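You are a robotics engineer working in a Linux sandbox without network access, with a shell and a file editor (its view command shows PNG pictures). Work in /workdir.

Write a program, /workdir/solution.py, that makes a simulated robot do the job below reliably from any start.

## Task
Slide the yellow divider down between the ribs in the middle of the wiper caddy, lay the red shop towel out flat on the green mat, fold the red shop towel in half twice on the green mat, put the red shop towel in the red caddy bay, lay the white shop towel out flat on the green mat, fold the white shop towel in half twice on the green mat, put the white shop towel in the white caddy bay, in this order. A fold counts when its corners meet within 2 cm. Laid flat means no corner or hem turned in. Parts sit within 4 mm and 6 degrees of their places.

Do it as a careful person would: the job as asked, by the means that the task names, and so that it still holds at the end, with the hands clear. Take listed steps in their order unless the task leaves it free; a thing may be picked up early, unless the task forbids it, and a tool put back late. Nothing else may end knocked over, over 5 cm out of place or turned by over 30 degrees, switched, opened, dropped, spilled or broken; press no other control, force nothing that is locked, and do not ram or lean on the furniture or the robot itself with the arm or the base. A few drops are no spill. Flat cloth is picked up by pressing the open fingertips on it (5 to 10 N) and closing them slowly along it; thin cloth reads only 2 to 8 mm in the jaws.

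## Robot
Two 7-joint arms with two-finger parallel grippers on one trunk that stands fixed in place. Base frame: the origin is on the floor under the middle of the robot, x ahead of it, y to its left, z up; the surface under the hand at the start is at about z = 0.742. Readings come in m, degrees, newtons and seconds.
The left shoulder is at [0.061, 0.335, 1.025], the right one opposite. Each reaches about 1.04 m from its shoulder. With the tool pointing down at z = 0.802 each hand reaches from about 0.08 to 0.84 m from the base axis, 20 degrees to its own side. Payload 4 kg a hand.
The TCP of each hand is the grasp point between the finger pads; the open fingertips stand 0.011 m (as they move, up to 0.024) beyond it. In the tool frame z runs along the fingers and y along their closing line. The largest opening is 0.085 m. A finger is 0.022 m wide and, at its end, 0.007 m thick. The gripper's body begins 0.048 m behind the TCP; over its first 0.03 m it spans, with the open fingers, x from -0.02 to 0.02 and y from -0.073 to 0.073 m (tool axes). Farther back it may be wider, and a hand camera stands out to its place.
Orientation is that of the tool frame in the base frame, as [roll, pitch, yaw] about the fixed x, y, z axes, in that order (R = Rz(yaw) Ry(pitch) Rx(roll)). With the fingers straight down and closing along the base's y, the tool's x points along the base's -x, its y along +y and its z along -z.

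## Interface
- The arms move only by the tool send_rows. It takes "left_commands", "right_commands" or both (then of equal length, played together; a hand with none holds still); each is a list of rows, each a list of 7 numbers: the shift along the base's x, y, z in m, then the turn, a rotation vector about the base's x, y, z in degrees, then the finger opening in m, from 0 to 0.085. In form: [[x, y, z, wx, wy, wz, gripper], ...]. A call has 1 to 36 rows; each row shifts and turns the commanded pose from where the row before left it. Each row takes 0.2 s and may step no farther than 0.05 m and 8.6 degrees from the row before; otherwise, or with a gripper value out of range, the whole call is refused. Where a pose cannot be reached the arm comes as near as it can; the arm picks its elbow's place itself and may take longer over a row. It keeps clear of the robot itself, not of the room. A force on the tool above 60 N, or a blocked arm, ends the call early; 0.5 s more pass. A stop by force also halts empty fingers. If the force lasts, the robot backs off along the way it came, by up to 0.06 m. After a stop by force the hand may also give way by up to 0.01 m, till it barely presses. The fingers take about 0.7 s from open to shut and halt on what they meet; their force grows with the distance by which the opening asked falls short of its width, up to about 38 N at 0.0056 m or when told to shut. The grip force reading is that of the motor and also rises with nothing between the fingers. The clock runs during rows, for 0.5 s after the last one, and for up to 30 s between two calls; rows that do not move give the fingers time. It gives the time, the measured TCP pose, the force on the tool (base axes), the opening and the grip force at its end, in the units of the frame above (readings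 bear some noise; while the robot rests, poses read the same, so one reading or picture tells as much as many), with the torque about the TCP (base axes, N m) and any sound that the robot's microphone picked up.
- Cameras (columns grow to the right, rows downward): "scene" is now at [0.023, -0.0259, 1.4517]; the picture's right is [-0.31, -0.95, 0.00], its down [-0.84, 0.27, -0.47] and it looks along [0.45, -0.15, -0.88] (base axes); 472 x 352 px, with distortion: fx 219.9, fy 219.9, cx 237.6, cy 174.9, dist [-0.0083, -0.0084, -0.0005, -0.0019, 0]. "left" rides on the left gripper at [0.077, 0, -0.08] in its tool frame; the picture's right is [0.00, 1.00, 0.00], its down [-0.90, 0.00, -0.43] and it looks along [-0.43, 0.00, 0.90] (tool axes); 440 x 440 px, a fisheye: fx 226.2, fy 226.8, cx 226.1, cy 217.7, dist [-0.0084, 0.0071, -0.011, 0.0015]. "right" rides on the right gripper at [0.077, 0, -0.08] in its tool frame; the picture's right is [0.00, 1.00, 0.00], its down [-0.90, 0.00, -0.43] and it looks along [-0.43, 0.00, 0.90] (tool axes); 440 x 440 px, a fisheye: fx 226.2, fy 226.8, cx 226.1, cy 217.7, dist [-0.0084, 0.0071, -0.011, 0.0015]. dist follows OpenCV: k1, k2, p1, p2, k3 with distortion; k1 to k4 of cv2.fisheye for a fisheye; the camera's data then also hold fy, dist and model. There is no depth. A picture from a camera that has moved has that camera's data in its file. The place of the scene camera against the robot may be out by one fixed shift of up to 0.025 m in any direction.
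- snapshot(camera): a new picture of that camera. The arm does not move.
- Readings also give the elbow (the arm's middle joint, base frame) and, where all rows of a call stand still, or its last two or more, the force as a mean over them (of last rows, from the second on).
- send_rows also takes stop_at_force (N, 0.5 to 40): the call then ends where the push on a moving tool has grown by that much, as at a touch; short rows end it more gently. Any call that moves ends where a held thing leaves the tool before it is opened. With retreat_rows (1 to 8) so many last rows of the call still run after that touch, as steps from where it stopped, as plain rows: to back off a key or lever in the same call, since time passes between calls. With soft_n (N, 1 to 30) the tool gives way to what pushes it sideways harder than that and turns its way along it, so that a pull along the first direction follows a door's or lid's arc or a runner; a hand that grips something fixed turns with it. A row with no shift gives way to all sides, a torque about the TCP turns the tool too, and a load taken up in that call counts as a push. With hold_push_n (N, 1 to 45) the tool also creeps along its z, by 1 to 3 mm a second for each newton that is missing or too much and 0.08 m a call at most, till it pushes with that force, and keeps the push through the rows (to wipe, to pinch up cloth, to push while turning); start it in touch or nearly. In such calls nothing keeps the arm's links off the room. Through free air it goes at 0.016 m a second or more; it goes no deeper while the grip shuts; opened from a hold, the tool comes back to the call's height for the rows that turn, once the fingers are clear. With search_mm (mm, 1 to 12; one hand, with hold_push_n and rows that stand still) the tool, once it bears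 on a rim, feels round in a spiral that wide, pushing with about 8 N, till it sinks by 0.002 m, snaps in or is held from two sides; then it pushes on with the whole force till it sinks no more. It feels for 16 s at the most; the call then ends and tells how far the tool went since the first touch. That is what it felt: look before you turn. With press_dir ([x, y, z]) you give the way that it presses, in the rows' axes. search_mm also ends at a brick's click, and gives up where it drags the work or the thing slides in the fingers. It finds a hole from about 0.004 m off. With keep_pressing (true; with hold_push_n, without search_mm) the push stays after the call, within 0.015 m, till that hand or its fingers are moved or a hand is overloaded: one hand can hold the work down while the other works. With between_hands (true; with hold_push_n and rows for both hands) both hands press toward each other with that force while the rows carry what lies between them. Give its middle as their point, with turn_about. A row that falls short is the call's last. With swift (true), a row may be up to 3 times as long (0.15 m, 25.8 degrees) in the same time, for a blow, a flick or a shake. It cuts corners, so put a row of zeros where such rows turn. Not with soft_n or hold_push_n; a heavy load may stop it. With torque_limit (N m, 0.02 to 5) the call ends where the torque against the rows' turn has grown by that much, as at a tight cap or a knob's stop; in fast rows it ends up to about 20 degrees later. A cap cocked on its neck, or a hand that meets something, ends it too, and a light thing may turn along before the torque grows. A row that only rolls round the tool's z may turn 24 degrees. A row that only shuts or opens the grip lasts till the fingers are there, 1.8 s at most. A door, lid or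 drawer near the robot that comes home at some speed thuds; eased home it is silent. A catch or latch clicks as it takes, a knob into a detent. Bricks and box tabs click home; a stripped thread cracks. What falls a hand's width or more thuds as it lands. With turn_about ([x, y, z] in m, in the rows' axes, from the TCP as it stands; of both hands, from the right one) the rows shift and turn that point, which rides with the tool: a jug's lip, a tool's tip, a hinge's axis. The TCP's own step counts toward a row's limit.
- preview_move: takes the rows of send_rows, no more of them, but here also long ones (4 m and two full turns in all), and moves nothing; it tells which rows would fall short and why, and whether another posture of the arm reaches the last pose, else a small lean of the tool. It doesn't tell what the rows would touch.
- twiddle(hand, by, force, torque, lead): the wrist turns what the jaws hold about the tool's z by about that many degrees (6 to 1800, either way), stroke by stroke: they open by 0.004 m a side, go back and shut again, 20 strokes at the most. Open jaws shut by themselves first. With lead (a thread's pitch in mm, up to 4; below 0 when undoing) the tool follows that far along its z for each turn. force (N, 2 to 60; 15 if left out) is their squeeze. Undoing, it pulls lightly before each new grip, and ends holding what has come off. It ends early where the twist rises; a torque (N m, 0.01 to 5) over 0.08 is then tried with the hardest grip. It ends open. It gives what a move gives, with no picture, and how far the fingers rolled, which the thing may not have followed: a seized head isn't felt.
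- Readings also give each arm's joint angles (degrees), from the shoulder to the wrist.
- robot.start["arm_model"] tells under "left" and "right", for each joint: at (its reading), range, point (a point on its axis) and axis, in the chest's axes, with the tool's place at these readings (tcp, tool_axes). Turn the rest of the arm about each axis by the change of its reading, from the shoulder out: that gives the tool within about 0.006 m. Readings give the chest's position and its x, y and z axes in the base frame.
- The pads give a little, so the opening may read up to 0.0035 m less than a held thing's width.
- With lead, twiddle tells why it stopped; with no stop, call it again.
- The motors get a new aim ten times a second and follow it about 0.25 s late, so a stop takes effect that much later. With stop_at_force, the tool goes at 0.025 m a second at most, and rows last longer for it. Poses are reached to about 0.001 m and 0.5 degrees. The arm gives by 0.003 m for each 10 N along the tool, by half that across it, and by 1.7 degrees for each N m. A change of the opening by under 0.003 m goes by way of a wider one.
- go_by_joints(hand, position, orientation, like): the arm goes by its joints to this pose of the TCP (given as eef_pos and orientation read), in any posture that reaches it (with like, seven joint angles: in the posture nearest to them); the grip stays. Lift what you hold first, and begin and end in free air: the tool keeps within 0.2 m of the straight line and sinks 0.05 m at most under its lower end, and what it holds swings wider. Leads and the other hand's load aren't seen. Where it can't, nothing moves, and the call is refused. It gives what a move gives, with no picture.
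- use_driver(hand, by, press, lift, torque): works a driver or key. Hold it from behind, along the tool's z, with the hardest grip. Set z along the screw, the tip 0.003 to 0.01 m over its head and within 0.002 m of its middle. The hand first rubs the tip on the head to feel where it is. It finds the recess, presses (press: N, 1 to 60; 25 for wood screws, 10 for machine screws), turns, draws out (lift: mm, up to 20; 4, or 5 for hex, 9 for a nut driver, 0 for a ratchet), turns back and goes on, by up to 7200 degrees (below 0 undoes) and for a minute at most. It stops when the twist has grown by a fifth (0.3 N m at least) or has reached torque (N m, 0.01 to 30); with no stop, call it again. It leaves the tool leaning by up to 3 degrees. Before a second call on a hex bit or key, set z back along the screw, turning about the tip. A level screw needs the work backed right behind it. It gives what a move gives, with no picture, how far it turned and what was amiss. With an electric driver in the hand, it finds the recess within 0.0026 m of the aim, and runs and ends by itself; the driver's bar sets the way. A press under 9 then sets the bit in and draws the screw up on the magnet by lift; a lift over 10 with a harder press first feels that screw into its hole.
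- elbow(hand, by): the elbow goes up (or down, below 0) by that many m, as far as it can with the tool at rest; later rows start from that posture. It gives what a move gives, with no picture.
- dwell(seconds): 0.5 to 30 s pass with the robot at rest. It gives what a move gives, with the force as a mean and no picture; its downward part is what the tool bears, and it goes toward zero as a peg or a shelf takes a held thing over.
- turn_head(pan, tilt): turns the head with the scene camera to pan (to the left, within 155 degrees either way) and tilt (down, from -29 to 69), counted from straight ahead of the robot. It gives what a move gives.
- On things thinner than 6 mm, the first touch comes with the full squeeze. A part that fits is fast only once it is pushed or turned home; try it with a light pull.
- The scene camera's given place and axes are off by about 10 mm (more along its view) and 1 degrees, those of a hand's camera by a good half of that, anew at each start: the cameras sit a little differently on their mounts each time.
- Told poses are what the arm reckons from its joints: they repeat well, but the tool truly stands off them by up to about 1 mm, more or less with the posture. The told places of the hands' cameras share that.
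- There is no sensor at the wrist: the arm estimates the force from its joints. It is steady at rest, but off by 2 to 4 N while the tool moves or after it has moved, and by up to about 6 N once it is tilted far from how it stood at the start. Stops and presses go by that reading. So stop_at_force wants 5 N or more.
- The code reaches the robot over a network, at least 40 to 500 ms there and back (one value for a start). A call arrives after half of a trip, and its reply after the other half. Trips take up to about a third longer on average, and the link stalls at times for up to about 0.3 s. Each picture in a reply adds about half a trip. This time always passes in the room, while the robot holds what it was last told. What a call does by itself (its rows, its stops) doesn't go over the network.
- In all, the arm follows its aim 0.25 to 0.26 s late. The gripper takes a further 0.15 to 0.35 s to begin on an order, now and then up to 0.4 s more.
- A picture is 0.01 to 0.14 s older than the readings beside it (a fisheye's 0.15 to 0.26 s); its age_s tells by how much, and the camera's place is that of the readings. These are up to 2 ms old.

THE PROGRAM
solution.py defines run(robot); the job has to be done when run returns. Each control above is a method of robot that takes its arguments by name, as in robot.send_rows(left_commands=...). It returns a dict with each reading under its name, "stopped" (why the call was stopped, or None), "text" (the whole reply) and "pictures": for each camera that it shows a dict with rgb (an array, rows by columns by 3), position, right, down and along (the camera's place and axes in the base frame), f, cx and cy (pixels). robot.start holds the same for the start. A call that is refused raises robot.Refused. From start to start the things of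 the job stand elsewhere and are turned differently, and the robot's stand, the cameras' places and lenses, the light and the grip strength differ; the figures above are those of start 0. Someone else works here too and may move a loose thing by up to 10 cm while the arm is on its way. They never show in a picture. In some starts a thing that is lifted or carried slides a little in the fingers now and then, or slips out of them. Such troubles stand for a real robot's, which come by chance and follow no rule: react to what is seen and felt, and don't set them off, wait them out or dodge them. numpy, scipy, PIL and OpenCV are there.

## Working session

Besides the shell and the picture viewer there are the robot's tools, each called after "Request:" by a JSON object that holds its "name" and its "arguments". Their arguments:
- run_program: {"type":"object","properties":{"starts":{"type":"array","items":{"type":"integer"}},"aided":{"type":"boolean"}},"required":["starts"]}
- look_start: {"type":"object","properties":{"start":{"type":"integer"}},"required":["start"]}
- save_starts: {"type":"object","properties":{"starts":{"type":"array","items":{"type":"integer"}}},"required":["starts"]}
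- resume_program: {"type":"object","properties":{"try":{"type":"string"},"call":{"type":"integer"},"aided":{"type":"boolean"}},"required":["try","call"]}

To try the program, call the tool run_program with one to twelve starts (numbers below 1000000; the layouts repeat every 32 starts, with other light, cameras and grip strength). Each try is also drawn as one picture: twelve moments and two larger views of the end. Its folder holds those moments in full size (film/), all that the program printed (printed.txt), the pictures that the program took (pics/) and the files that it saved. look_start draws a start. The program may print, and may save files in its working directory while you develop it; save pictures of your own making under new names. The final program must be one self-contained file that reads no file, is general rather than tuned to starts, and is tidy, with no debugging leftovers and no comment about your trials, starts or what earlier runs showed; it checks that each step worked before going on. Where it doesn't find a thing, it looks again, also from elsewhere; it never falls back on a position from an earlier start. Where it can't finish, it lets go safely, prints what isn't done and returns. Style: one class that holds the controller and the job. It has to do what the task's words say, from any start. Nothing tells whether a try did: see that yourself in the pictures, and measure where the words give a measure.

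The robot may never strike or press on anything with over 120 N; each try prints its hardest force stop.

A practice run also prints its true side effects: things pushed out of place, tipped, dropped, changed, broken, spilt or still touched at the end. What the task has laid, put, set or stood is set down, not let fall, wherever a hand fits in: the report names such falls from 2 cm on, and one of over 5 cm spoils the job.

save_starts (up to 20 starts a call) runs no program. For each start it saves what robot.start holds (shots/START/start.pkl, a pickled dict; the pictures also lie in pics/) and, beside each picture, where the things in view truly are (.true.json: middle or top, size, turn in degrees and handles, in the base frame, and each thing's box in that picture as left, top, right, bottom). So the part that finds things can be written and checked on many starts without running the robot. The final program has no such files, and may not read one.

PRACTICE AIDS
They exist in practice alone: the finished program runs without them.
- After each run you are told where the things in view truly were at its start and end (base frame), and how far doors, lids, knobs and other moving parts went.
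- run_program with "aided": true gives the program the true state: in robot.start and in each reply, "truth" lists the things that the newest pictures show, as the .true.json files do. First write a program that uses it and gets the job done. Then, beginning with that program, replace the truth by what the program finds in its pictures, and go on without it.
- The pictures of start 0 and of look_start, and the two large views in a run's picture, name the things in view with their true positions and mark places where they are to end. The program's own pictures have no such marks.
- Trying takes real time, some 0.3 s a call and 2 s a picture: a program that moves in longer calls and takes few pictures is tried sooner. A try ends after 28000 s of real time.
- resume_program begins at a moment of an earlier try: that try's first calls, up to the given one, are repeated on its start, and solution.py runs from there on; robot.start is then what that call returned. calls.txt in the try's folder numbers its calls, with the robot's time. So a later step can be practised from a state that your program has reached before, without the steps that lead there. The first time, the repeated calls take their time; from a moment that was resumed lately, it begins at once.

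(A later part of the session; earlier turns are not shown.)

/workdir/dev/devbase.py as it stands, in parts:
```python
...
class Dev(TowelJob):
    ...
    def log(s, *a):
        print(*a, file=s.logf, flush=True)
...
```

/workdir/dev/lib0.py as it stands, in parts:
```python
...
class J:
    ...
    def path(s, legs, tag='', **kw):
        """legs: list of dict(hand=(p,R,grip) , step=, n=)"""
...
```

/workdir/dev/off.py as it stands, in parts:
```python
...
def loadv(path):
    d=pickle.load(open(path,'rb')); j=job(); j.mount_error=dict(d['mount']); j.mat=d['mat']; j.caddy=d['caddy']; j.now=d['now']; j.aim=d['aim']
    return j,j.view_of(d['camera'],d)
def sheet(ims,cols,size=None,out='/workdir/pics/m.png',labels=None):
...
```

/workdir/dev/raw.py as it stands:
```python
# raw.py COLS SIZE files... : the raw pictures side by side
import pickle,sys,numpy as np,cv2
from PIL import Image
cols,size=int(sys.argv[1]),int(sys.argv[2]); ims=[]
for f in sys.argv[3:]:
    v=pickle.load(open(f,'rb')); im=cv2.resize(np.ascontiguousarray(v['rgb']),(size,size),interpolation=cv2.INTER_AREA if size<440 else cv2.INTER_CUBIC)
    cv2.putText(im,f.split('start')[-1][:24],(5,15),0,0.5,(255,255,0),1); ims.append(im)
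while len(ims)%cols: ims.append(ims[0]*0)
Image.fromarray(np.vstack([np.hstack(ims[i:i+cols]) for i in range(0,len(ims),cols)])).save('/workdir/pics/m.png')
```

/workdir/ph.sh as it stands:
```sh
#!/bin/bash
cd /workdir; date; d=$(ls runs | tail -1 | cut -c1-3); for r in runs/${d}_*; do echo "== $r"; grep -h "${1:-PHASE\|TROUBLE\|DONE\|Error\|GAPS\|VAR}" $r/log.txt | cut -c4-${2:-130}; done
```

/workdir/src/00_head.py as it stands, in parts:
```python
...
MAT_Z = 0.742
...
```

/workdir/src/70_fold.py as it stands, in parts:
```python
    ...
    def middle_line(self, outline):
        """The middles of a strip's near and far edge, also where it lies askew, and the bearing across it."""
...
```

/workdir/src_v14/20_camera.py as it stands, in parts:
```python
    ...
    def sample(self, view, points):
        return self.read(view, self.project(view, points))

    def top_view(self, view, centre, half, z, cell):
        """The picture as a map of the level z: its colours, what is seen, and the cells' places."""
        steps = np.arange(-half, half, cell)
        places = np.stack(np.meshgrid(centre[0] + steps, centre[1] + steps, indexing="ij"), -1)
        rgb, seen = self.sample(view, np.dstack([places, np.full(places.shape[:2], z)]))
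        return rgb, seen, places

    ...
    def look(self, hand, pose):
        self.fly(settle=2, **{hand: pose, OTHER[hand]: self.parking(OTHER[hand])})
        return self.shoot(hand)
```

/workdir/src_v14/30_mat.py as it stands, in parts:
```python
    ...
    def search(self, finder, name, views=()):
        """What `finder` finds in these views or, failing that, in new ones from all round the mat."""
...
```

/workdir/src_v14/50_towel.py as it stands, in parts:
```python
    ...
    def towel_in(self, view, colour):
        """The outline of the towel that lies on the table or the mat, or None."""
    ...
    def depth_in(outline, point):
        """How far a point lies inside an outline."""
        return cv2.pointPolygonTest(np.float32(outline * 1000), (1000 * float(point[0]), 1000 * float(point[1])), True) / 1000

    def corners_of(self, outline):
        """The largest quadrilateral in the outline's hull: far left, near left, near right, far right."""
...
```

```bash
cd /workdir; ./ph.sh 'PHASE\|TROUBLE\|Error\|VAR' 150 | sed 's/SECOND_FOLD.*}}/G}/; s/PHASE //'
```

```text
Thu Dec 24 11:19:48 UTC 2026
== runs/090_start0
VAR {'SET': {'HEM_INSET': 0.008, 'TWO_LAYERS': (0.001, 0.0052), 'SECOND_FOLD': {'gap': 0.043, 'leans': (27.0, 6.0), 'turns': (-180.0, -360.0), 'tau
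flat red t 145.0 sides [301. 289. 294. 292.] diag [421. 410.] z [1. 1. 3. 3.] top 0.755 open 0.97
F1 max 13 x [ -2   4   3  -5] y [-146 -151 144 154] z [  1   1   1   1] at [443 -113] top 0.755 0.52 gap 85.1 85.1
pinched max 270 x [  2   5  -2  -4] y [-128 -134 126 136] z [  1   1   1   1] at [446 -114] top 0.762 0.43 gap 2.1 2.1
hanging max 41 x [  6   2   2 -10] y [-18 -17  14  20] z [ 28  21  26  24] at [484 146] top 0.914 0.11 gap 2.1 2.1
F2 max 27 x [  9  12  -5 -15] y [ -7   1   1   5] z [  1   1   1   1] at [478  22] top 0.767 0.27 gap 85.1 85.1
== runs/090_start1
VAR {'SET': {'HEM_INSET': 0.022}, 'STRAIGHTEN': 1.0}
flat red t 190.4 sides [298. 293. 295. 299.] diag [420. 418.] z [1. 1. 1. 3.] top 0.751 open 0.98
F1 max 10 x [ -2   4   0  -2] y [-148 -149 144 153] z [  2   1   1   2] at [442 -62] top 0.755 0.52 gap 85.1 85.1
pinched max 282 x [  3  15   2 -20] y [-130 -142 140 132] z [  2   1   1   1] at [453 -62] top 0.766 0.46 gap 2.0 2.3
pinched max 262 x [  1  16   3 -21] y [-117 -132 130 119] z [  1   1   1   1] at [456 -60] top 0.779 0.41 gap 2.3 2.3
pinched max 234 x [  0  17   5 -22] y [-102 -118 116 103] z [  1   1   1   1] at [453 -61] top 0.79 0.37 gap 2.6 2.3
hanging max 56 x [  4  22   4 -28] y [ -8  -6   0  14] z [ 23   6   6  23] at [478 143] top 0.904 0.09 gap 2.6 2.3
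F2 max 48 x [  4  22   0 -26] y [-12   6  10  -4] z [  0   1   1   1] at [478  28] top 0.772 0.28 gap 85.1 85.1
== runs/090_start14
VAR {'SET': {'HEM_INSET': 0.022}, 'STRAIGHTEN': 1.0}
flat red t 159.6 sides [301. 293. 290. 298.] diag [423. 413.] z [1. 1. 1. 5.] top 0.749 open 0.99
F1 max 17 x [ -3   8  -3  -3] y [-144 -154 140 158] z [  1   1   1   1] at [444  -4] top 0.756 0.53 gap 85.3 85.3
pinched max 274 x [ -8   5   4  -1] y [-122 -140 129 134] z [  1   1   1   1] at [444  -1] top 0.764 0.44 gap 2.5 1.5
hanging max 29 x [ -6   4   6  -3] y [-15  -1   4  12] z [ 38  22  26  27] at [461 160] top 0.914 0.12 gap 2.5 1.5
F2 max 27 x [ -8   7   4  -3] y [-16   6   4   6] z [  1   1   1   2] at [460  18] top 0.771 0.25 gap 85.3 84.8
== runs/090_start15
VAR {'SET': {'HEM_INSET': 0.032}, 'STRAIGHTEN': 1.0}
flat red t 137.3 sides [301. 297. 294. 300.] diag [424. 419.] z [1. 1. 4. 4.] top 0.751 open 0.99
F1 max 10 x [ -5   0   2   3] y [-148 -151 144 154] z [  1   1   1   2] at [445 -105] top 0.757 0.52 gap 85.3 84.8
pinched max 286 x [ -7   2   6  -2] y [-132 -146 140 136] z [  1   1   1   2] at [448 -104] top 0.776 0.44 gap 2.0 1.5
pinched max 266 x [ -6   4   8  -7] y [-117 -135 131 122] z [  1   2   1   2] at [448 -103] top 0.775 0.42 gap 2.4 2.4
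hanging max 36 x [  6  11  -0 -16] y [-10  -8   8  11] z [ 21   8   5  23] at [462 145] top 0.907 0.09 gap 2.4 2.4
F2 max 35 x [  4  15  -1 -19] y [-10   4  10  -5] z [  0   1   1   1] at [464  30] top 0.767 0.29 gap 85.3 85.3
== runs/090_start18
VAR {'SET': {'HEM_INSET': 0.008, 'TWO_LAYERS': (0.001, 0.0052), 'SECOND_FOLD': {'gap': 0.043, 'leans': (27.0, 6.0), 'turns': (-180.0, -360.0), 'tau
flat red t 203.0 sides [300. 290. 295. 299.] diag [420. 417.] z [1. 1. 1. 3.] top 0.751 open 0.98
F1 max 9 x [  0   4   0  -4] y [-148 -150 144 152] z [  2   1   1   1] at [443 -170] top 0.757 0.51 gap 84.8 85.1
pinched max 273 x [  2   4  -1  -6] y [-134 -136 132 138] z [  1   1   1   1] at [443 -172] top 0.783 0.43 gap 2.9 1.6
hanging max 25 x [  1   6   0  -8] y [ -9  -8   6  12] z [ 30  22  25  28] at [464 117] top 0.917 0.11 gap 2.9 1.6
F2 max 17 x [  0   9  -1  -8] y [ -8   4   2   2] z [  1   1   1   1] at [466 -14] top 0.775 0.28 gap 85.1 85.1
== runs/090_start2
VAR {'SET': {'HEM_INSET': 0.032}, 'STRAIGHTEN': 1.0}
flat red t 142.5 sides [301. 294. 293. 293.] diag [418. 417.] z [1. 1. 1. 4.] top 0.751 open 0.98
F1 max 6 x [ -4   1   3   1] y [-150 -147 145 151] z [  2   1   1   2] at [442 -34] top 0.755 0.52 gap 84.8 85.1
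pinched max 275 x [ -2   2   3  -2] y [-133 -139 136 135] z [  1   1   1   2] at [446 -34] top 0.783 0.44 gap 1.6 1.6
pinched max 264 x [ -9   2  12  -4] y [-120 -133 131 123] z [  1   1   1   1] at [456 -35] top 0.773 0.42 gap 2.3 2.3
pinched max 237 x [ -5   8   6 -10] y [-103 -121 116 107] z [  1   1   1   1] at [450 -35] top 0.788 0.4 gap 2.9 2.3
hanging max 33 x [ -1  11   5 -14] y [ -9  -5   7   8] z [ 20   5   5  22] at [466 139] top 0.903 0.09 gap 2.9 2.3
F2 max 34 x [ -1  15   3 -17] y [-11   7   9  -5] z [  1   1   1   1] at [457  29] top 0.762 0.29 gap 85.1 85.1
== runs/090_start21
VAR {'SET': {'HEM_INSET': 0.022}, 'STRAIGHTEN': 2.0}
 if s.robot.t > LIMIT and name in ('hang_and_lay', 'drag', 'shake_out', 'insert_divider'): raise TimeoutError
eoutError
== runs/090_start23
VAR {'SET': {'HEM_INSET': 0.032}, 'STRAIGHTEN': 2.0}
flat red t 158.2 sides [302. 294. 297. 298.] diag [427. 415.] z [1. 1. 1. 3.] top 0.75 open 1.0
F1 max 11 x [ -1   2   3  -4] y [-148 -152 146 154] z [  1   1   1   1] at [443 -162] top 0.755 0.52 gap 85.3 85.3
pinched max 276 x [  4   4  -2  -6] y [-133 -137 130 139] z [  1   1   1   1] at [456 -162] top 0.761 0.44 gap 2.8 2.0
hanging max 21 x [  1   3   7 -12] y [ -8  -6   6   8] z [ 22  19  21  25] at [480 104] top 0.912 0.1 gap 2.8 2.0
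F2 max 31 x [  6  12   1 -19] y [ -6   1   3   1] z [  1   2   1   1] at [468 -14] top 0.762 0.28 gap 85.3 85.3
== runs/090_start3
VAR {'SET': {'HEM_INSET': 0.008, 'TWO_LAYERS': (0.001, 0.0052), 'SECOND_FOLD': {'gap': 0.043, 'leans': (27.0, 6.0), 'turns': (-180.0, -360.0), 'tau
flat red t 164.6 sides [302. 294. 292. 298.] diag [424. 414.] z [1. 1. 4. 6.] top 0.75 open 1.0
F1 max 12 x [ -5   5   1  -2] y [-148 -150 142 154] z [  2   1   1   1] at [444 -36] top 0.755 0.53 gap 85.3 85.3
pinched max 262 x [ -9  -6   7   7] y [-128 -127 121 134] z [  2   1   1   1] at [443 -32] top 0.771 0.43 gap 2.0 1.6
hanging max 32 x [ -6  -2  10  -2] y [-16 -10  10  16] z [ 33  24  41  36] at [470 156] top 0.917 0.11 gap 2.0 1.6
F2 max 20 x [ -5   1   7  -4] y [-12   8  -2   6] z [  1   1   2   2] at [471  18] top 0.77 0.26 gap 85.3 85.3
== runs/090_start6
VAR {'SET': {'HEM_INSET': 0.022}, 'STRAIGHTEN': 2.0}
TROUBLE in hang_and_lay a pinch caught nothing
TROUBLE in hang_and_lay a pinch caught nothing
 if s.robot.t > LIMIT and name in ('hang_and_lay', 'drag', 'shake_out', 'insert_divider'): raise TimeoutError
eoutError
== runs/090_start7
VAR {'SET': {'HEM_INSET': 0.032}, 'STRAIGHTEN': 2.0}
flat red t 169.6 sides [300. 291. 295. 292.] diag [420. 414.] z [1. 1. 8. 4.] top 0.75 open 0.98
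F1 max 11 x [ -4   6  -1  -2] y [-146 -150 144 152] z [  1   1   1   1] at [443 -64] top 0.755 0.52 gap 85.1 84.7
pinched max 270 x [ -4   6  -1  -0] y [-128 -135 129 135] z [  1   1   1   2] at [443 -64] top 0.774 0.43 gap 2.3 1.9
pinched max 237 x [ -4   6   0  -2] y [-113 -120 116 117] z [  1   1   1   2] at [440 -63] top 0.783 0.38 gap 3.0 2.3
hanging max 41 x [ -2  21  -6 -14] y [-15  -5   3  16] z [ 34  22  22  26] at [464 145] top 0.908 0.11 gap 2.7 2.3
F2 max 53 x [ 10  28 -16 -22] y [-18  -8  12  14] z [  1   1   1   2] at [472  10] top 0.782 0.27 gap 85.1 85.1
== runs/090_start9
VAR {'SET': {'HEM_INSET': 0.008, 'TWO_LAYERS': (0.001, 0.0052), 'SECOND_FOLD': {'gap': 0.043, 'leans': (27.0, 6.0), 'turns': (-180.0, -360.0), 'tau
flat red t 252.0 sides [293. 292. 299. 294.] diag [411. 422.] z [3. 1. 1. 4.] top 0.748 open 0.97
F1 max 5 x [ -1  -2   2   0] y [-150 -150 150 149] z [  3   2   1   5] at [440 -32] top 0.755 0.51 gap 85.2 85.2
pinched max 269 x [  1  -2   0   1] y [-130 -135 132 134] z [  2   1   1   6] at [447 -34] top 0.768 0.44 gap 1.9 1.9
hanging max 25 x [  2  -5   2   1] y [-10  -6   2  14] z [ 34  22  24  32] at [479 156] top 0.921 0.1 gap 1.9 1.9
F2 max 20 x [  1  -0  -0  -0] y [-13   4   7   3] z [  1   1   1   7] at [476  18] top 0.772 0.26 gap 85.2 85.2
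```

```bash
cd /workdir; for r in runs/090_*; do echo "$r $(grep -h 'middle_line' $r/log.txt | cut -c30-) $(grep -o "STRAIGHTEN': [0-9.]*" $r/log.txt)"; done; cat dev/f2v.py; python3 dev/f2v.py 090
```

```text
runs/090_start0  = (([ 0.4365 -0.1111], [ 0.5896 -0.1203]), 180.3034) STRAIGHTEN': 1.0
runs/090_start1  = (([ 0.4354 -0.0602], [ 0.5877 -0.0676]), 180.2989) STRAIGHTEN': 1.0
runs/090_start14  = (([ 0.4368 -0.0033], [ 0.5892 -0.0078]), 180.6563) STRAIGHTEN': 1.0
runs/090_start15  = (([ 0.437  -0.1022], [ 0.5893 -0.1142]), 180.8480) STRAIGHTEN': 1.0
runs/090_start18  = (([ 0.4382 -0.1699], [ 0.589  -0.1763]), 180.2368) STRAIGHTEN': 2.0
runs/090_start2  = (([ 0.4361 -0.0345], [ 0.5895 -0.0429]), 180.0402) STRAIGHTEN': 1.0
runs/090_start21  STRAIGHTEN': 2.0
runs/090_start23  = (([ 0.436  -0.1615], [ 0.5903 -0.1692]), 180.1934) STRAIGHTEN': 2.0
runs/090_start3  = (([ 0.4366 -0.0355], [ 0.5904 -0.0426]), 180.1078) STRAIGHTEN': 2.0
runs/090_start6  STRAIGHTEN': 2.0
runs/090_start7  = (([ 0.4375 -0.0635], [ 0.5885 -0.0688]), 180.5464) STRAIGHTEN': 2.0
runs/090_start9  = (([ 0.4311 -0.0337], [ 0.5854 -0.0407]), 179.7805) STRAIGHTEN': 1.0
import sys; sys.path.insert(0,'/workdir/dev')
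from off import *
import re
ims=[];lab=[]
tag=sys.argv[2] if len(sys.argv)>2 else 'F2'
for d in sorted(glob.glob('runs/%s_*'%sys.argv[1])):
    for l in open(d+'/log.txt'):
        m=re.match(r'\[(\d+)\] shoot (\w+) look',l)
        if m: n=m
        m=re.match(r'\s+TRUTH seen (\w+)',l)
        if m: c=m.group(1)
        if 'PHASE '+tag in l:
            j,v=loadv(glob.glob(d+'/v%04d_*look*.pkl'%int(n.group(1)))[0])
            a=np.array(v['truth'][c+' shop towel']['own_corners']); m=a.mean(axis=0)[:2]-[0.06,0.065]
            half=0.12; cell=0.24/360
            rgb,seen,pl=j.top_view(v,m,half,MAT_Z+0.005,cell)
            im=np.ascontiguousarray(np.clip(rgb[::-1,::-1]*(1.3 if c=='red' else 0.85),0,255).astype(np.uint8)); size=im.shape[0]
            def px(p): return (int(round(size-1-(p[1]-m[1]+half)/cell)),int(round(size-1-(p[0]-m[0]+half)/cell)))
            for p in a: cv2.circle(im,px(p),2,(0,0,255),-1)
            ims.append(im); lab.append(d[9:]+' '+l.split()[3])
sheet(ims,4 if len(ims)<13 else 6,size=None if len(ims)<13 else 260,labels=lab)
```

View /workdir/pics/m.png

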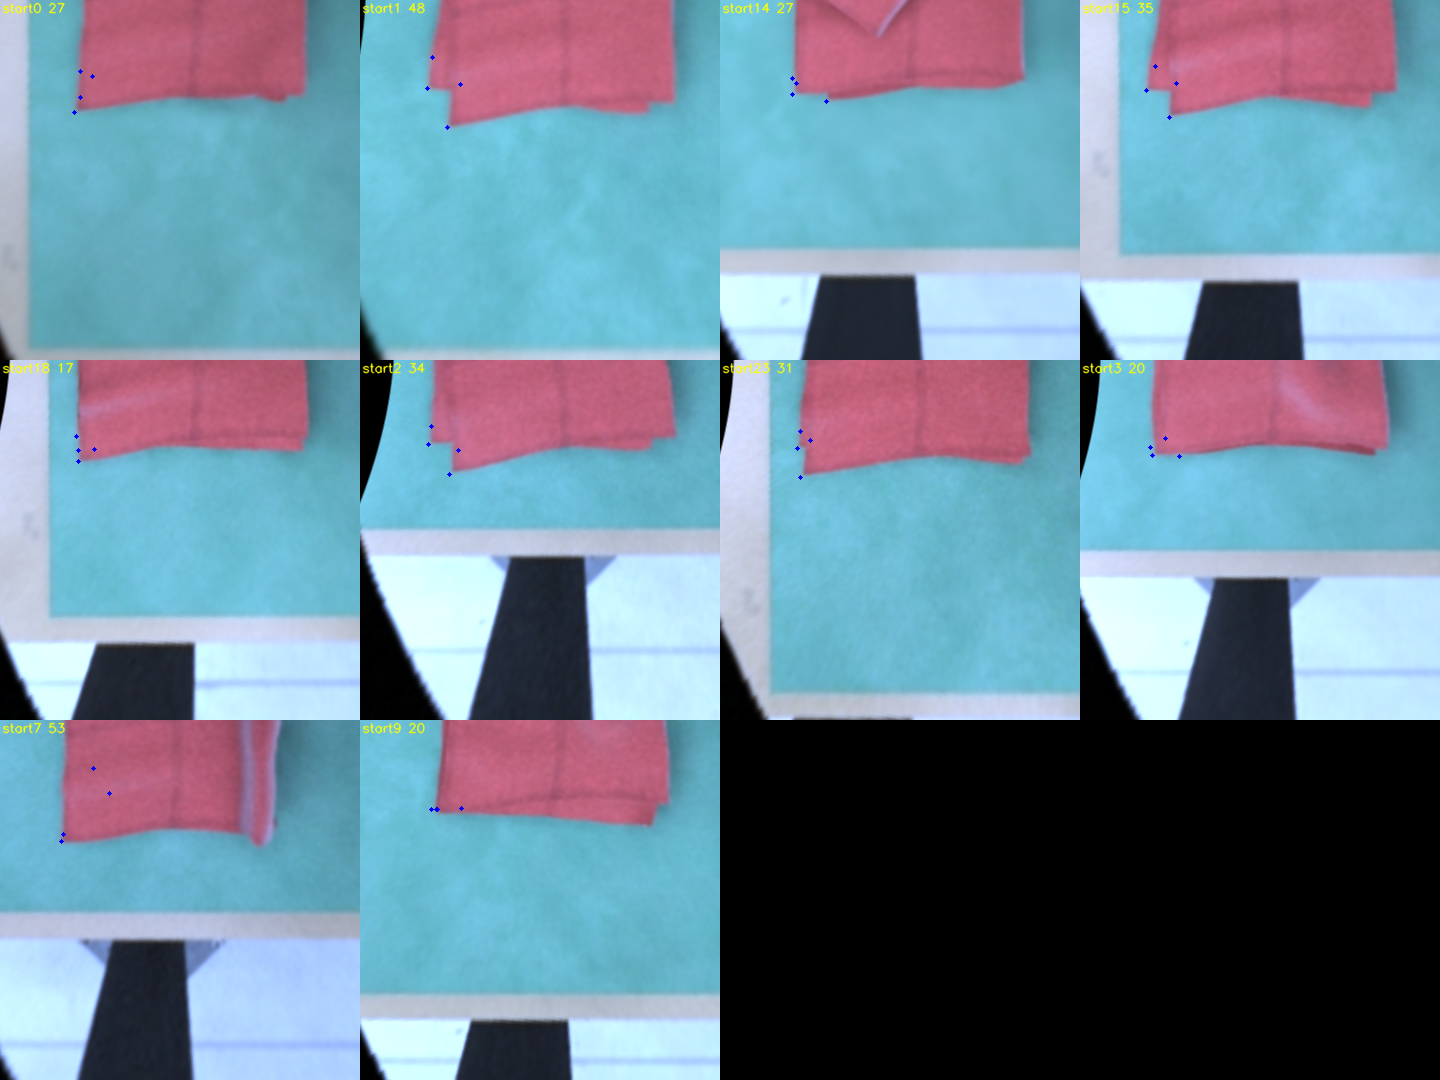

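```bash
cd /workdir; sed -i 's/m=a.mean(axis=0)\[:2\]-\[0.06,0.065\]/m=a.mean(axis=0)[:2]-[-0.07,0.07]/' dev/f2v.py; python3 dev/f2v.py 090
```

```text
(no output)
```

View /workdir/pics/m.png

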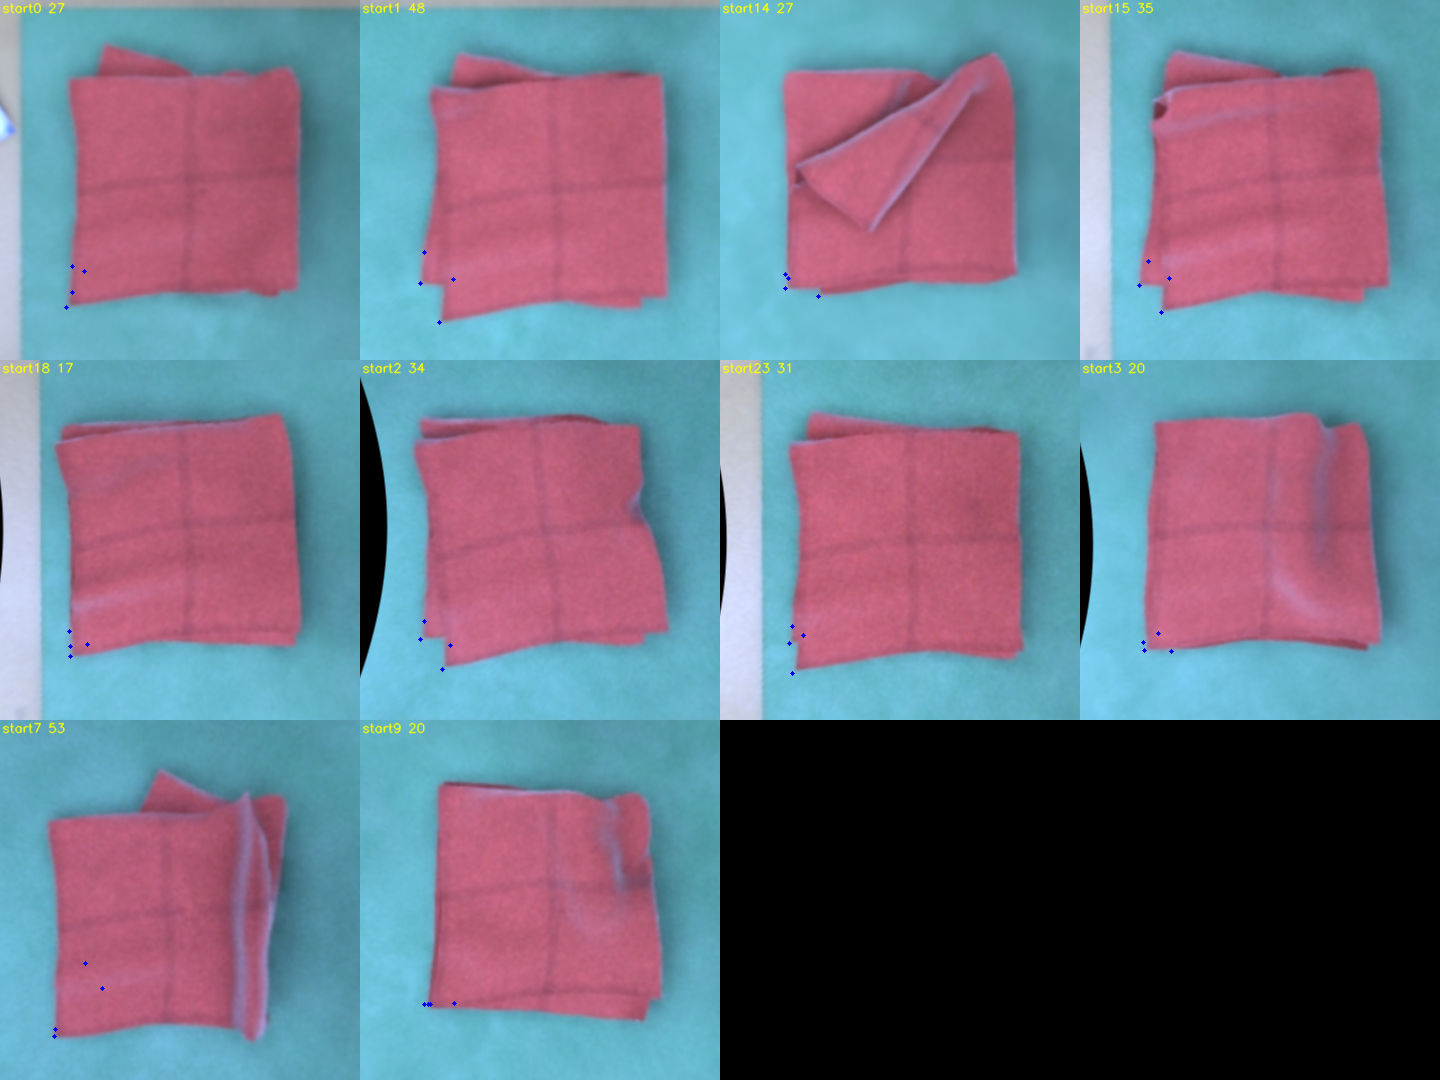

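```bash
cd /workdir; python3 dev/raw.py 5 310 $(for s in 0 1 14 15 18 2 23 3 7 9; do ls runs/090_start$s/v*_right_note.pkl | tail -1; done)
```

```text
(no output)
```

View /workdir/pics/m.png

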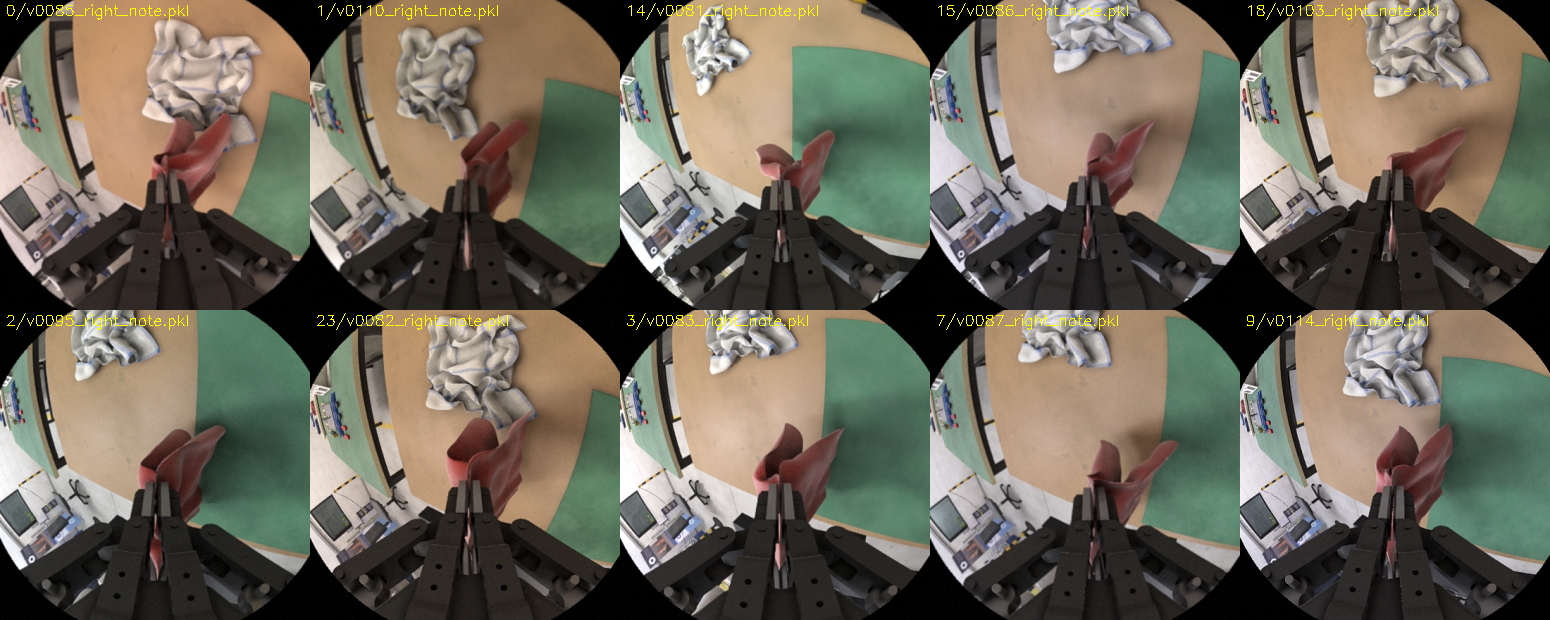

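```bash
cd /workdir; for r in runs/083_*; do grep -h -A30 'PHASE flat white' $r/log.txt | grep 'PHASE flat white\|PHASE F1' | cut -c10-140; done; for s in 6 21 9; do echo == $s; grep -h 'DO \|uneven\|TROUBLE\|TRUTH seen' runs/090_start$s/log.txt | cut -c4-170 | uniq | head -48; done
```

```text
flat white t 400.7 sides [290. 297. 287. 292.] diag [410. 415.] z [1. 3. 1. 1.] top 0.749 open 0.97
F1 max 6 x [ -1   4  -1  -2] y [-148 -148 148 146] z [  1   5   3   1] at [616 -124] top 0.757 0.51 gap 85.1 85.1
flat white t 487.5 sides [296. 300. 292. 295.] diag [414. 422.] z [1. 2. 1. 1.] top 0.748 open 0.98
F1 max 5 x [  3  -1   0  -3] y [-151 -150 152 149] z [  1   3   2   1] at [619 -77] top 0.767 0.51 gap 85.1 85.1
flat white t 419.0 sides [297. 299. 296. 299.] diag [420. 423.] z [1. 5. 1. 2.] top 0.748 open 1.0
F1 max 4 x [  3   1  -1  -2] y [-150 -150 149 150] z [  3   6   1   1] at [619 -126] top 0.758 0.51 gap 84.8 85.3
flat white t 489.1 sides [294. 299. 297. 303.] diag [427. 416.] z [1. 3. 1. 1.] top 0.75 open 1.0
F1 max 12 x [  2  -4   2   0] y [-156 -146 152 148] z [  3   5   1   1] at [615 -44] top 0.757 0.52 gap 85.2 85.2
== 6
DO locate_caddy t 53.2
TRUTH seen red [[0.406, 0.459, 0.746], [0.421, 0.371, 0.767], [0.564, 0.318, 0.741], [0.539, 0.466, 0.741]] open 0.28 top 0.783
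DO spread t 60.2
unevenness = 27.889497028809014
DO drag t 60.2
TRUTH seen red [[0.58, 0.093, 0.755], [0.522, -0.022, 0.756], [0.683, -0.135, 0.749], [0.691, 0.141, 0.749]] open 0.59 top 0.775
unevenness = 7.671907667256076
DO hang_and_lay t 84.6
TROUBLE in hang_and_lay a pinch caught nothing
TRUTH seen red [[0.589, 0.094, 0.747], [0.539, -0.028, 0.755], [0.717, -0.127, 0.743], [0.686, 0.142, 0.747]] open 0.6 top 0.771
unevenness = 8.70343292945886
DO hang_and_lay t 106.5
TROUBLE in hang_and_lay a pinch caught nothing
TRUTH seen red [[0.607, 0.095, 0.744], [0.548, -0.03, 0.75], [0.727, -0.132, 0.743], [0.668, 0.143, 0.744]] open 0.6 top 0.768
unevenness = 11.236604874203683
DO hang_and_lay t 132.7
TRUTH seen red [[0.637, 0.106, 0.76], [0.499, 0.018, 0.749], [0.689, -0.19, 0.743], [0.608, 0.051, 0.743]] open 0.52 top 0.775
unevenness = 15.222422934452059
DO hang_and_lay t 178.6
TRUTH seen red [[0.704, 0.153, 0.743], [0.411, 0.151, 0.743], [0.406, -0.141, 0.747], [0.677, -0.113, 0.756]] open 0.93 top 0.756
unevenness = 2.146109645261833
DO hang_and_lay t 223.2
== 21
DO locate_caddy t 39.3
TRUTH seen red [[0.467, 0.346, 0.747], [0.496, 0.262, 0.766], [0.645, 0.229, 0.741], [0.597, 0.372, 0.741]] open 0.27 top 0.783
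DO spread t 46.4
unevenness = 27.7361347609171
DO drag t 46.4
TRUTH seen red [[0.622, 0.083, 0.751], [0.561, -0.042, 0.744], [0.684, -0.193, 0.748], [0.767, 0.004, 0.749]] open 0.55 top 0.784
unevenness = 8.83958201121653
DO hang_and_lay t 72.5
TRUTH seen red [[0.673, 0.117, 0.749], [0.476, -0.089, 0.747], [0.694, -0.254, 0.746], [0.545, -0.017, 0.743]] open 0.51 top 0.77
unevenness = 10.812958555283409
DO hang_and_lay t 120.3
TRUTH seen red [[0.378, 0.099, 0.74], [0.411, -0.192, 0.743], [0.7, -0.144, 0.743], [0.579, 0.082, 0.743]] open 0.84 top 0.763
unevenness = 4.662297515341244
DO hang_and_lay t 165.5
TRUTH seen red [[0.418, 0.077, 0.743], [0.419, -0.222, 0.743], [0.714, -0.223, 0.743], [0.709, 0.065, 0.743]] open 0.99 top 0.754
unevenness = 1.0969597450755062
DO hang_and_lay t 208.8
== 9
DO locate_caddy t 39.7
TRUTH seen red [[0.401, 0.383, 0.747], [0.44, 0.304, 0.767], [0.593, 0.293, 0.741], [0.527, 0.427, 0.741]] open 0.27 top 0.783
DO spread t 46.9
unevenness = 27.662086548635326
DO drag t 46.9
TRUTH seen red [[0.528, 0.099, 0.755], [0.509, -0.053, 0.751], [0.647, -0.163, 0.743], [0.694, 0.065, 0.747]] open 0.56 top 0.783
unevenness = 8.527447419703913
DO hang_and_lay t 72.5
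TRUTH seen red [[0.388, 0.097, 0.743], [0.408, -0.193, 0.748], [0.7, -0.153, 0.744], [0.682, 0.092, 0.745]] open 0.91 top 0.759
unevenness = 3.4740365180188286
DO hang_and_lay t 111.7
TRUTH seen red [[0.371, 0.117, 0.743], [0.396, -0.176, 0.743], [0.694, -0.153, 0.743], [0.646, 0.137, 0.746]] open 0.96 top 0.756
unevenness = 1.6915031338003355
DO hang_and_lay t 152.4
TRUTH seen red [[0.389, 0.124, 0.743], [0.386, -0.164, 0.743], [0.682, -0.183, 0.743], [0.683, 0.116, 0.745]] open 1.0 top 0.751
unevenness = 1.0822055009432268
DO hang_and_lay t 195.2
TRUTH seen red [[0.383, 0.118, 0.749], [0.399, -0.179, 0.743], [0.695, -0.171, 0.743], [0.674, 0.126, 0.745]] open 0.99 top 0.749
unevenness = 0.6450887750417635
DO pull_apart t 236.4
TRUTH seen red [[0.387, 0.112, 0.745], [0.398, -0.181, 0.743], [0.69, -0.166, 0.743], [0.68, 0.133, 0.746]] open 0.97 top 0.748
unevenness = 0.98953215532556
DO fold_once t 252.0
TRUTH seen red [[0.44, 0.117, 0.747], [0.439, -0.182, 0.745], [0.438, -0.182, 0.744], [0.442, 0.118, 0.743]] open 0.51 top 0.755
DO fold_again t 294.3
TRUTH seen red [[0.476, 0.021, 0.749], [0.477, 0.005, 0.743], [0.476, 0.022, 0.743], [0.476, 0.025, 0.743]] open 0.26 top 0.772
```

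```bash
cd /workdir; cat > dev/stripe.py <<'E'
import sys; sys.path.insert(0,'/workdir/dev')
from off import *
import re
from scipy.ndimage import gaussian_filter1d as gf
def stripe(j,v,at,inward,along):
    off,deep=np.meshgrid(np.arange(-0.024,0.0241,0.0005),np.arange(0.006,0.045,0.002))
    pl=at+off[...,None]*along+deep[...,None]*inward
    rgb,_=j.sample(v,np.dstack([pl,np.full(off.shape,MAT_Z+0.002)]))
    g=np.log(rgb[...,0]).mean(axis=0); r=gf(g,8)-gf(g,2); r[:20]=r[-20:]=-1
    return off[0,np.argmax(r)], r.max()
rows=[]
for d in sorted(sum((glob.glob('runs/%s_*'%b) for b in sys.argv[1:]),[])):
    cur=None
    for l in open(d+'/log.txt'):
        m=re.match(r'\[(\d+)\] shoot (\w+) look',l)
        if m: n=m
        if 'PHASE flat' in l:
            c=l.split()[2]
            j,v=loadv(glob.glob(d+'/v%04d_*look.pkl'%int(n.group(1)))[0]); o=j.towel_in(v,c)
            fl,nl,nr,fr=j.corners_of(o); u=(fl+fr-nl-nr); u/=np.linalg.norm(u); w=np.array([-u[1],u[0]])
            L,R=(fl+nl)/2,(fr+nr)/2
            L=L+j.depth_in(o,L)*w; R=R-j.depth_in(o,R)*w
            (a,qa),(b,qb)=stripe(j,v,L,-w,u),stripe(j,v,R,w,u)
            dg=1000*(np.linalg.norm(fl-nr)-np.linalg.norm(nl-fr))
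            tilt=1000*((L+a*u)-(R+b*u))@u
            cur=(d[5:],c,1000*a,1000*b,qa,qb,dg,tilt)
        if 'PHASE F1' in l and cur:
            x=[float(t) for t in re.search(r'x \[(.*?)\]',l).group(1).split()]; y=[float(t) for t in re.search(r'y \[(.*?)\]',l).group(1).split()]
            s=(y[0]+y[3]-y[1]-y[2])/2
            print('%-12s %-5s L %5.1f R %5.1f q %.3f %.3f diag %5.1f tilt %5.1f'%cur,'| s %5.1f'%s,'stagger R %3.0f L %3.0f'%(x[1]-x[0],x[2]-x[3])); rows.append((cur[1]=='red',cur[6],cur[7],s)); cur=None
A=np.array(rows); A=A[np.abs(A[:,3])<15]
for name,cols in (('diag',[1]),('tilt',[2]),('both',[1,2]),('diag+colour',[0,1])):
    X=np.c_[A[:,cols],np.ones(len(A))]; k=np.linalg.lstsq(X,A[:,3],rcond=None)[0]; print(name,k,np.std(A[:,3]-X@k))
E
python3 dev/stripe.py 083 087 090
```

```text
083_start0   red   L   9.0 R   2.0 q 0.015 0.017 diag  -3.0 tilt   4.9 | s  12.5 stagger R  -3 L   8
083_start0   white L   5.5 R   1.5 q 0.060 0.065 diag  -5.3 tilt   0.2 | s  -1.0 stagger R   5 L   1
083_start1   red   L   9.5 R   3.0 q 0.015 0.014 diag  11.8 tilt  14.9 | s   4.5 stagger R -94 L -110
083_start1   white L   1.0 R   6.5 q 0.064 0.059 diag  -8.1 tilt -11.2 | s  -2.0 stagger R  -4 L   3
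083_start14  red   L   7.5 R   5.5 q 0.018 0.019 diag  -4.7 tilt  -1.4 | s   2.5 stagger R  33 L  14
083_start15  red   L   6.5 R   3.5 q 0.018 0.020 diag  -5.8 tilt  -1.1 | s   2.0 stagger R  -6 L  -7
083_start15  white L   3.5 R   5.0 q 0.066 0.073 diag  -6.6 tilt  -6.2 | s   0.5 stagger R  -2 L   1
083_start18  red   L   8.0 R   3.0 q 0.018 0.020 diag  11.2 tilt  13.0 | s  10.5 stagger R  -5 L  20
083_start2   red   L   7.5 R   4.0 q 0.018 0.020 diag  -8.8 tilt  -2.8 | s  19.5 stagger R   2 L  24
083_start21  red   L   7.5 R   1.0 q 0.018 0.022 diag  -8.6 tilt   0.4 | s  15.0 stagger R  -3 L  13
083_start23  red   L   5.5 R   5.0 q 0.022 0.020 diag  -6.8 tilt  -4.3 | s  15.0 stagger R  -9 L  16
083_start3   red   L   9.5 R   0.5 q 0.020 0.021 diag   9.9 tilt  16.1 | s  21.0 stagger R   1 L  25
083_start6   red   L   7.0 R   2.0 q 0.018 0.020 diag -10.7 tilt  -2.5 | s   9.5 stagger R  -6 L  -8
083_start9   red   L   7.0 R   2.0 q 0.020 0.020 diag  12.3 tilt  13.7 | s  25.5 stagger R  15 L  36
083_start9   white L   2.5 R   3.5 q 0.087 0.089 diag   8.2 tilt   4.9 | s  -7.0 stagger R  -6 L   2
087_start0   red   L   6.5 R   1.0 q 0.015 0.018 diag  -9.4 tilt  -1.1 | s   6.5 stagger R  -2 L  -2
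087_start1   red   L   8.0 R   4.0 q 0.015 0.016 diag   4.1 tilt   6.9 | s  -3.5 stagger R  17 L  -1
087_start15  red   L   5.5 R   8.0 q 0.019 0.023 diag  -1.0 tilt  -3.2 | s   9.0 stagger R  -1 L   0
087_start18  red   L   7.0 R   3.0 q 0.019 0.023 diag   9.9 tilt  11.0 | s   2.5 stagger R  -3 L  -1
087_start2   red   L   5.0 R   6.0 q 0.022 0.020 diag  -5.4 tilt  -4.8 | s   5.5 stagger R  -6 L   1
087_start21  red   L   5.0 R   2.5 q 0.016 0.020 diag  -9.7 tilt  -4.4 | s   9.0 stagger R   0 L   2
087_start23  red   L   6.5 R   2.0 q 0.023 0.023 diag  -8.7 tilt  -1.6 | s  10.5 stagger R   1 L   4
087_start3   red   L   5.0 R   6.0 q 0.020 0.021 diag   2.1 tilt   0.5 | s   4.0 stagger R -11 L   0
087_start6   red   L   8.0 R   4.0 q 0.017 0.017 diag -11.9 tilt  -4.5 | s  11.0 stagger R  -9 L  -2
087_start7   red   L   6.5 R   2.5 q 0.016 0.015 diag  -8.7 tilt  -2.2 | s   7.5 stagger R  -7 L   2
087_start9   red   L   5.5 R   2.5 q 0.019 0.023 diag  -8.0 tilt  -2.6 | s   5.5 stagger R  -3 L  -1
090_start0   red   L   6.0 R   2.5 q 0.015 0.015 diag  -8.6 tilt  -2.7 | s   7.5 stagger R   6 L   8
090_start1   red   L   8.5 R   2.5 q 0.015 0.017 diag  -0.4 tilt   5.7 | s   5.0 stagger R   6 L   2
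090_start14  red   L   5.0 R   2.5 q 0.018 0.019 diag  -8.9 tilt  -3.8 | s  14.0 stagger R  11 L   0
090_start15  red   L   6.5 R   0.5 q 0.018 0.018 diag  -4.9 tilt   2.6 | s   6.5 stagger R   5 L  -1
090_start18  red   L   8.0 R   4.0 q 0.018 0.020 diag  -1.1 tilt   3.2 | s   5.0 stagger R   4 L   4
090_start2   red   L   5.5 R   3.0 q 0.018 0.019 diag   1.0 tilt   3.2 | s   1.5 stagger R   5 L   2
090_start23  red   L   7.0 R   1.0 q 0.019 0.020 diag -10.9 tilt  -1.7 | s   6.0 stagger R   3 L   7
090_start3   red   L   7.0 R   2.5 q 0.021 0.021 diag  -9.6 tilt  -2.3 | s   7.0 stagger R  10 L   3
090_start7   red   L   3.5 R   3.0 q 0.015 0.016 diag  -7.3 tilt  -4.7 | s   6.0 stagger R  10 L   1
090_start9   red   L   7.0 R   1.0 q 0.019 0.021 diag  10.6 tilt  13.5 | s  -0.5 stagger R  -1 L   2
diag [-0.2751  4.1954] 4.315084346613669
tilt [-0.1363  5.1795] 4.665477174961941
both [-0.7449  0.6279  2.2283] 3.9032360327756703
diag+colour [ 8.4796 -0.2694 -3.1719] 3.2466691303101944
```

```bash
cd /workdir; cat > dev/stripe2.py <<'E'
import sys; sys.path.insert(0,'/workdir/dev')
from off import *
import re
from scipy.ndimage import gaussian_filter1d as gf
def stripe(j,v,at,inward,along,a,b):
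    off,deep=np.meshgrid(np.arange(-0.024,0.0241,0.0005),np.arange(a,b,0.001))
    pl=at+off[...,None]*along+deep[...,None]*inward
    rgb,_=j.sample(v,np.dstack([pl,np.full(off.shape,MAT_Z+0.003)]))
    g=np.log(rgb[...,0]).mean(axis=0); r=gf(g,8)-gf(g,2); r[:16]=r[-16:]=-1
    return 1000*off[0,np.argmax(r)], r.max()
ims=[];lab=[]
for d in sorted(sum((glob.glob('runs/%s_*'%b) for b in sys.argv[1:]),[])):
    for l in open(d+'/log.txt'):
        m=re.match(r'\[(\d+)\] shoot (\w+) look',l)
        if m: n=m
        if 'PHASE flat' in l: c=l.split()[2]
        if 'PHASE F1' in l and int(l.split()[3])<19 and (c=='white' or d[5:8]>='090'):
            j,v=loadv(glob.glob(d+'/v%04d_*look.pkl'%int(n.group(1)))[0]); o=j.towel_in(v,c)
            j.hem_side=-1 if d[5:8]>='089' else 1
            (near,far),across=j.middle_line(o); u=(far-near)/np.linalg.norm(far-near); w=np.array([-u[1],u[0]])
            a=np.array(v['truth'][c+' shop towel']['own_corners'])
            print(d[5:].ljust(12),c,'near top %.1f q%.3f'%stripe(j,v,near,u,w,0.02,0.05),'sliver %.1f q%.3f'%stripe(j,v,near,u,w,0.004,0.011),'far %.1f q%.3f'%stripe(j,v,far,-u,w,0.012,0.045),'corner mean vs near %.1f'%(1000*(a[:,:2].mean(axis=0)-(near if j.hem_side<0 else far))@w))
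            half=0.05; cell=0.1/300
            rgb,seen,pl=j.top_view(v,near if j.hem_side<0 else far,half,MAT_Z+0.002,cell)
            ims.append(np.clip(rgb[::-1,::-1][40:200]*(1.5 if c=='red' else 0.85),0,255)); lab.append(d[5:])
sheet(ims,5,labels=lab)
E
python3 dev/stripe2.py 083 090
```

```text
083_start0   white near top 4.0 q0.077 sliver 2.5 q0.136 far 2.5 q0.066 corner mean vs near 0.3
083_start1   white near top 4.0 q0.080 sliver 1.5 q0.112 far 2.0 q0.066 corner mean vs near 1.0
083_start15  white near top 4.0 q0.089 sliver 2.5 q0.165 far 0.5 q0.078 corner mean vs near -1.2
083_start9   white near top 6.5 q0.091 sliver 3.0 q0.180 far 4.5 q0.092 corner mean vs near 1.5
090_start0   red near top -2.0 q0.022 sliver -5.5 q0.008 far 1.0 q0.021 corner mean vs near -1.3
090_start1   red near top -4.0 q0.022 sliver -6.5 q0.013 far 0.5 q0.023 corner mean vs near -1.5
090_start14  red near top 0.0 q0.025 sliver -8.5 q0.018 far 1.0 q0.024 corner mean vs near -1.0
090_start15  red near top -3.0 q0.024 sliver -7.0 q0.019 far 0.0 q0.024 corner mean vs near -2.4
090_start18  red near top -3.5 q0.025 sliver -5.0 q0.018 far -1.0 q0.026 corner mean vs near -0.4
090_start2   red near top -4.0 q0.025 sliver -3.0 q0.015 far 0.0 q0.026 corner mean vs near 0.6
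090_start23  red near top -2.5 q0.027 sliver -5.5 q0.023 far 0.5 q0.025 corner mean vs near -0.7
090_start3   red near top -2.5 q0.023 sliver -7.0 q0.010 far -0.5 q0.025 corner mean vs near 0.4
090_start7   red near top -1.0 q0.027 sliver -5.5 q0.006 far 0.5 q0.023 corner mean vs near -0.8
090_start9   red near top -4.0 q0.026 sliver -2.0 q0.020 far -0.5 q0.027 corner mean vs near 1.9
```

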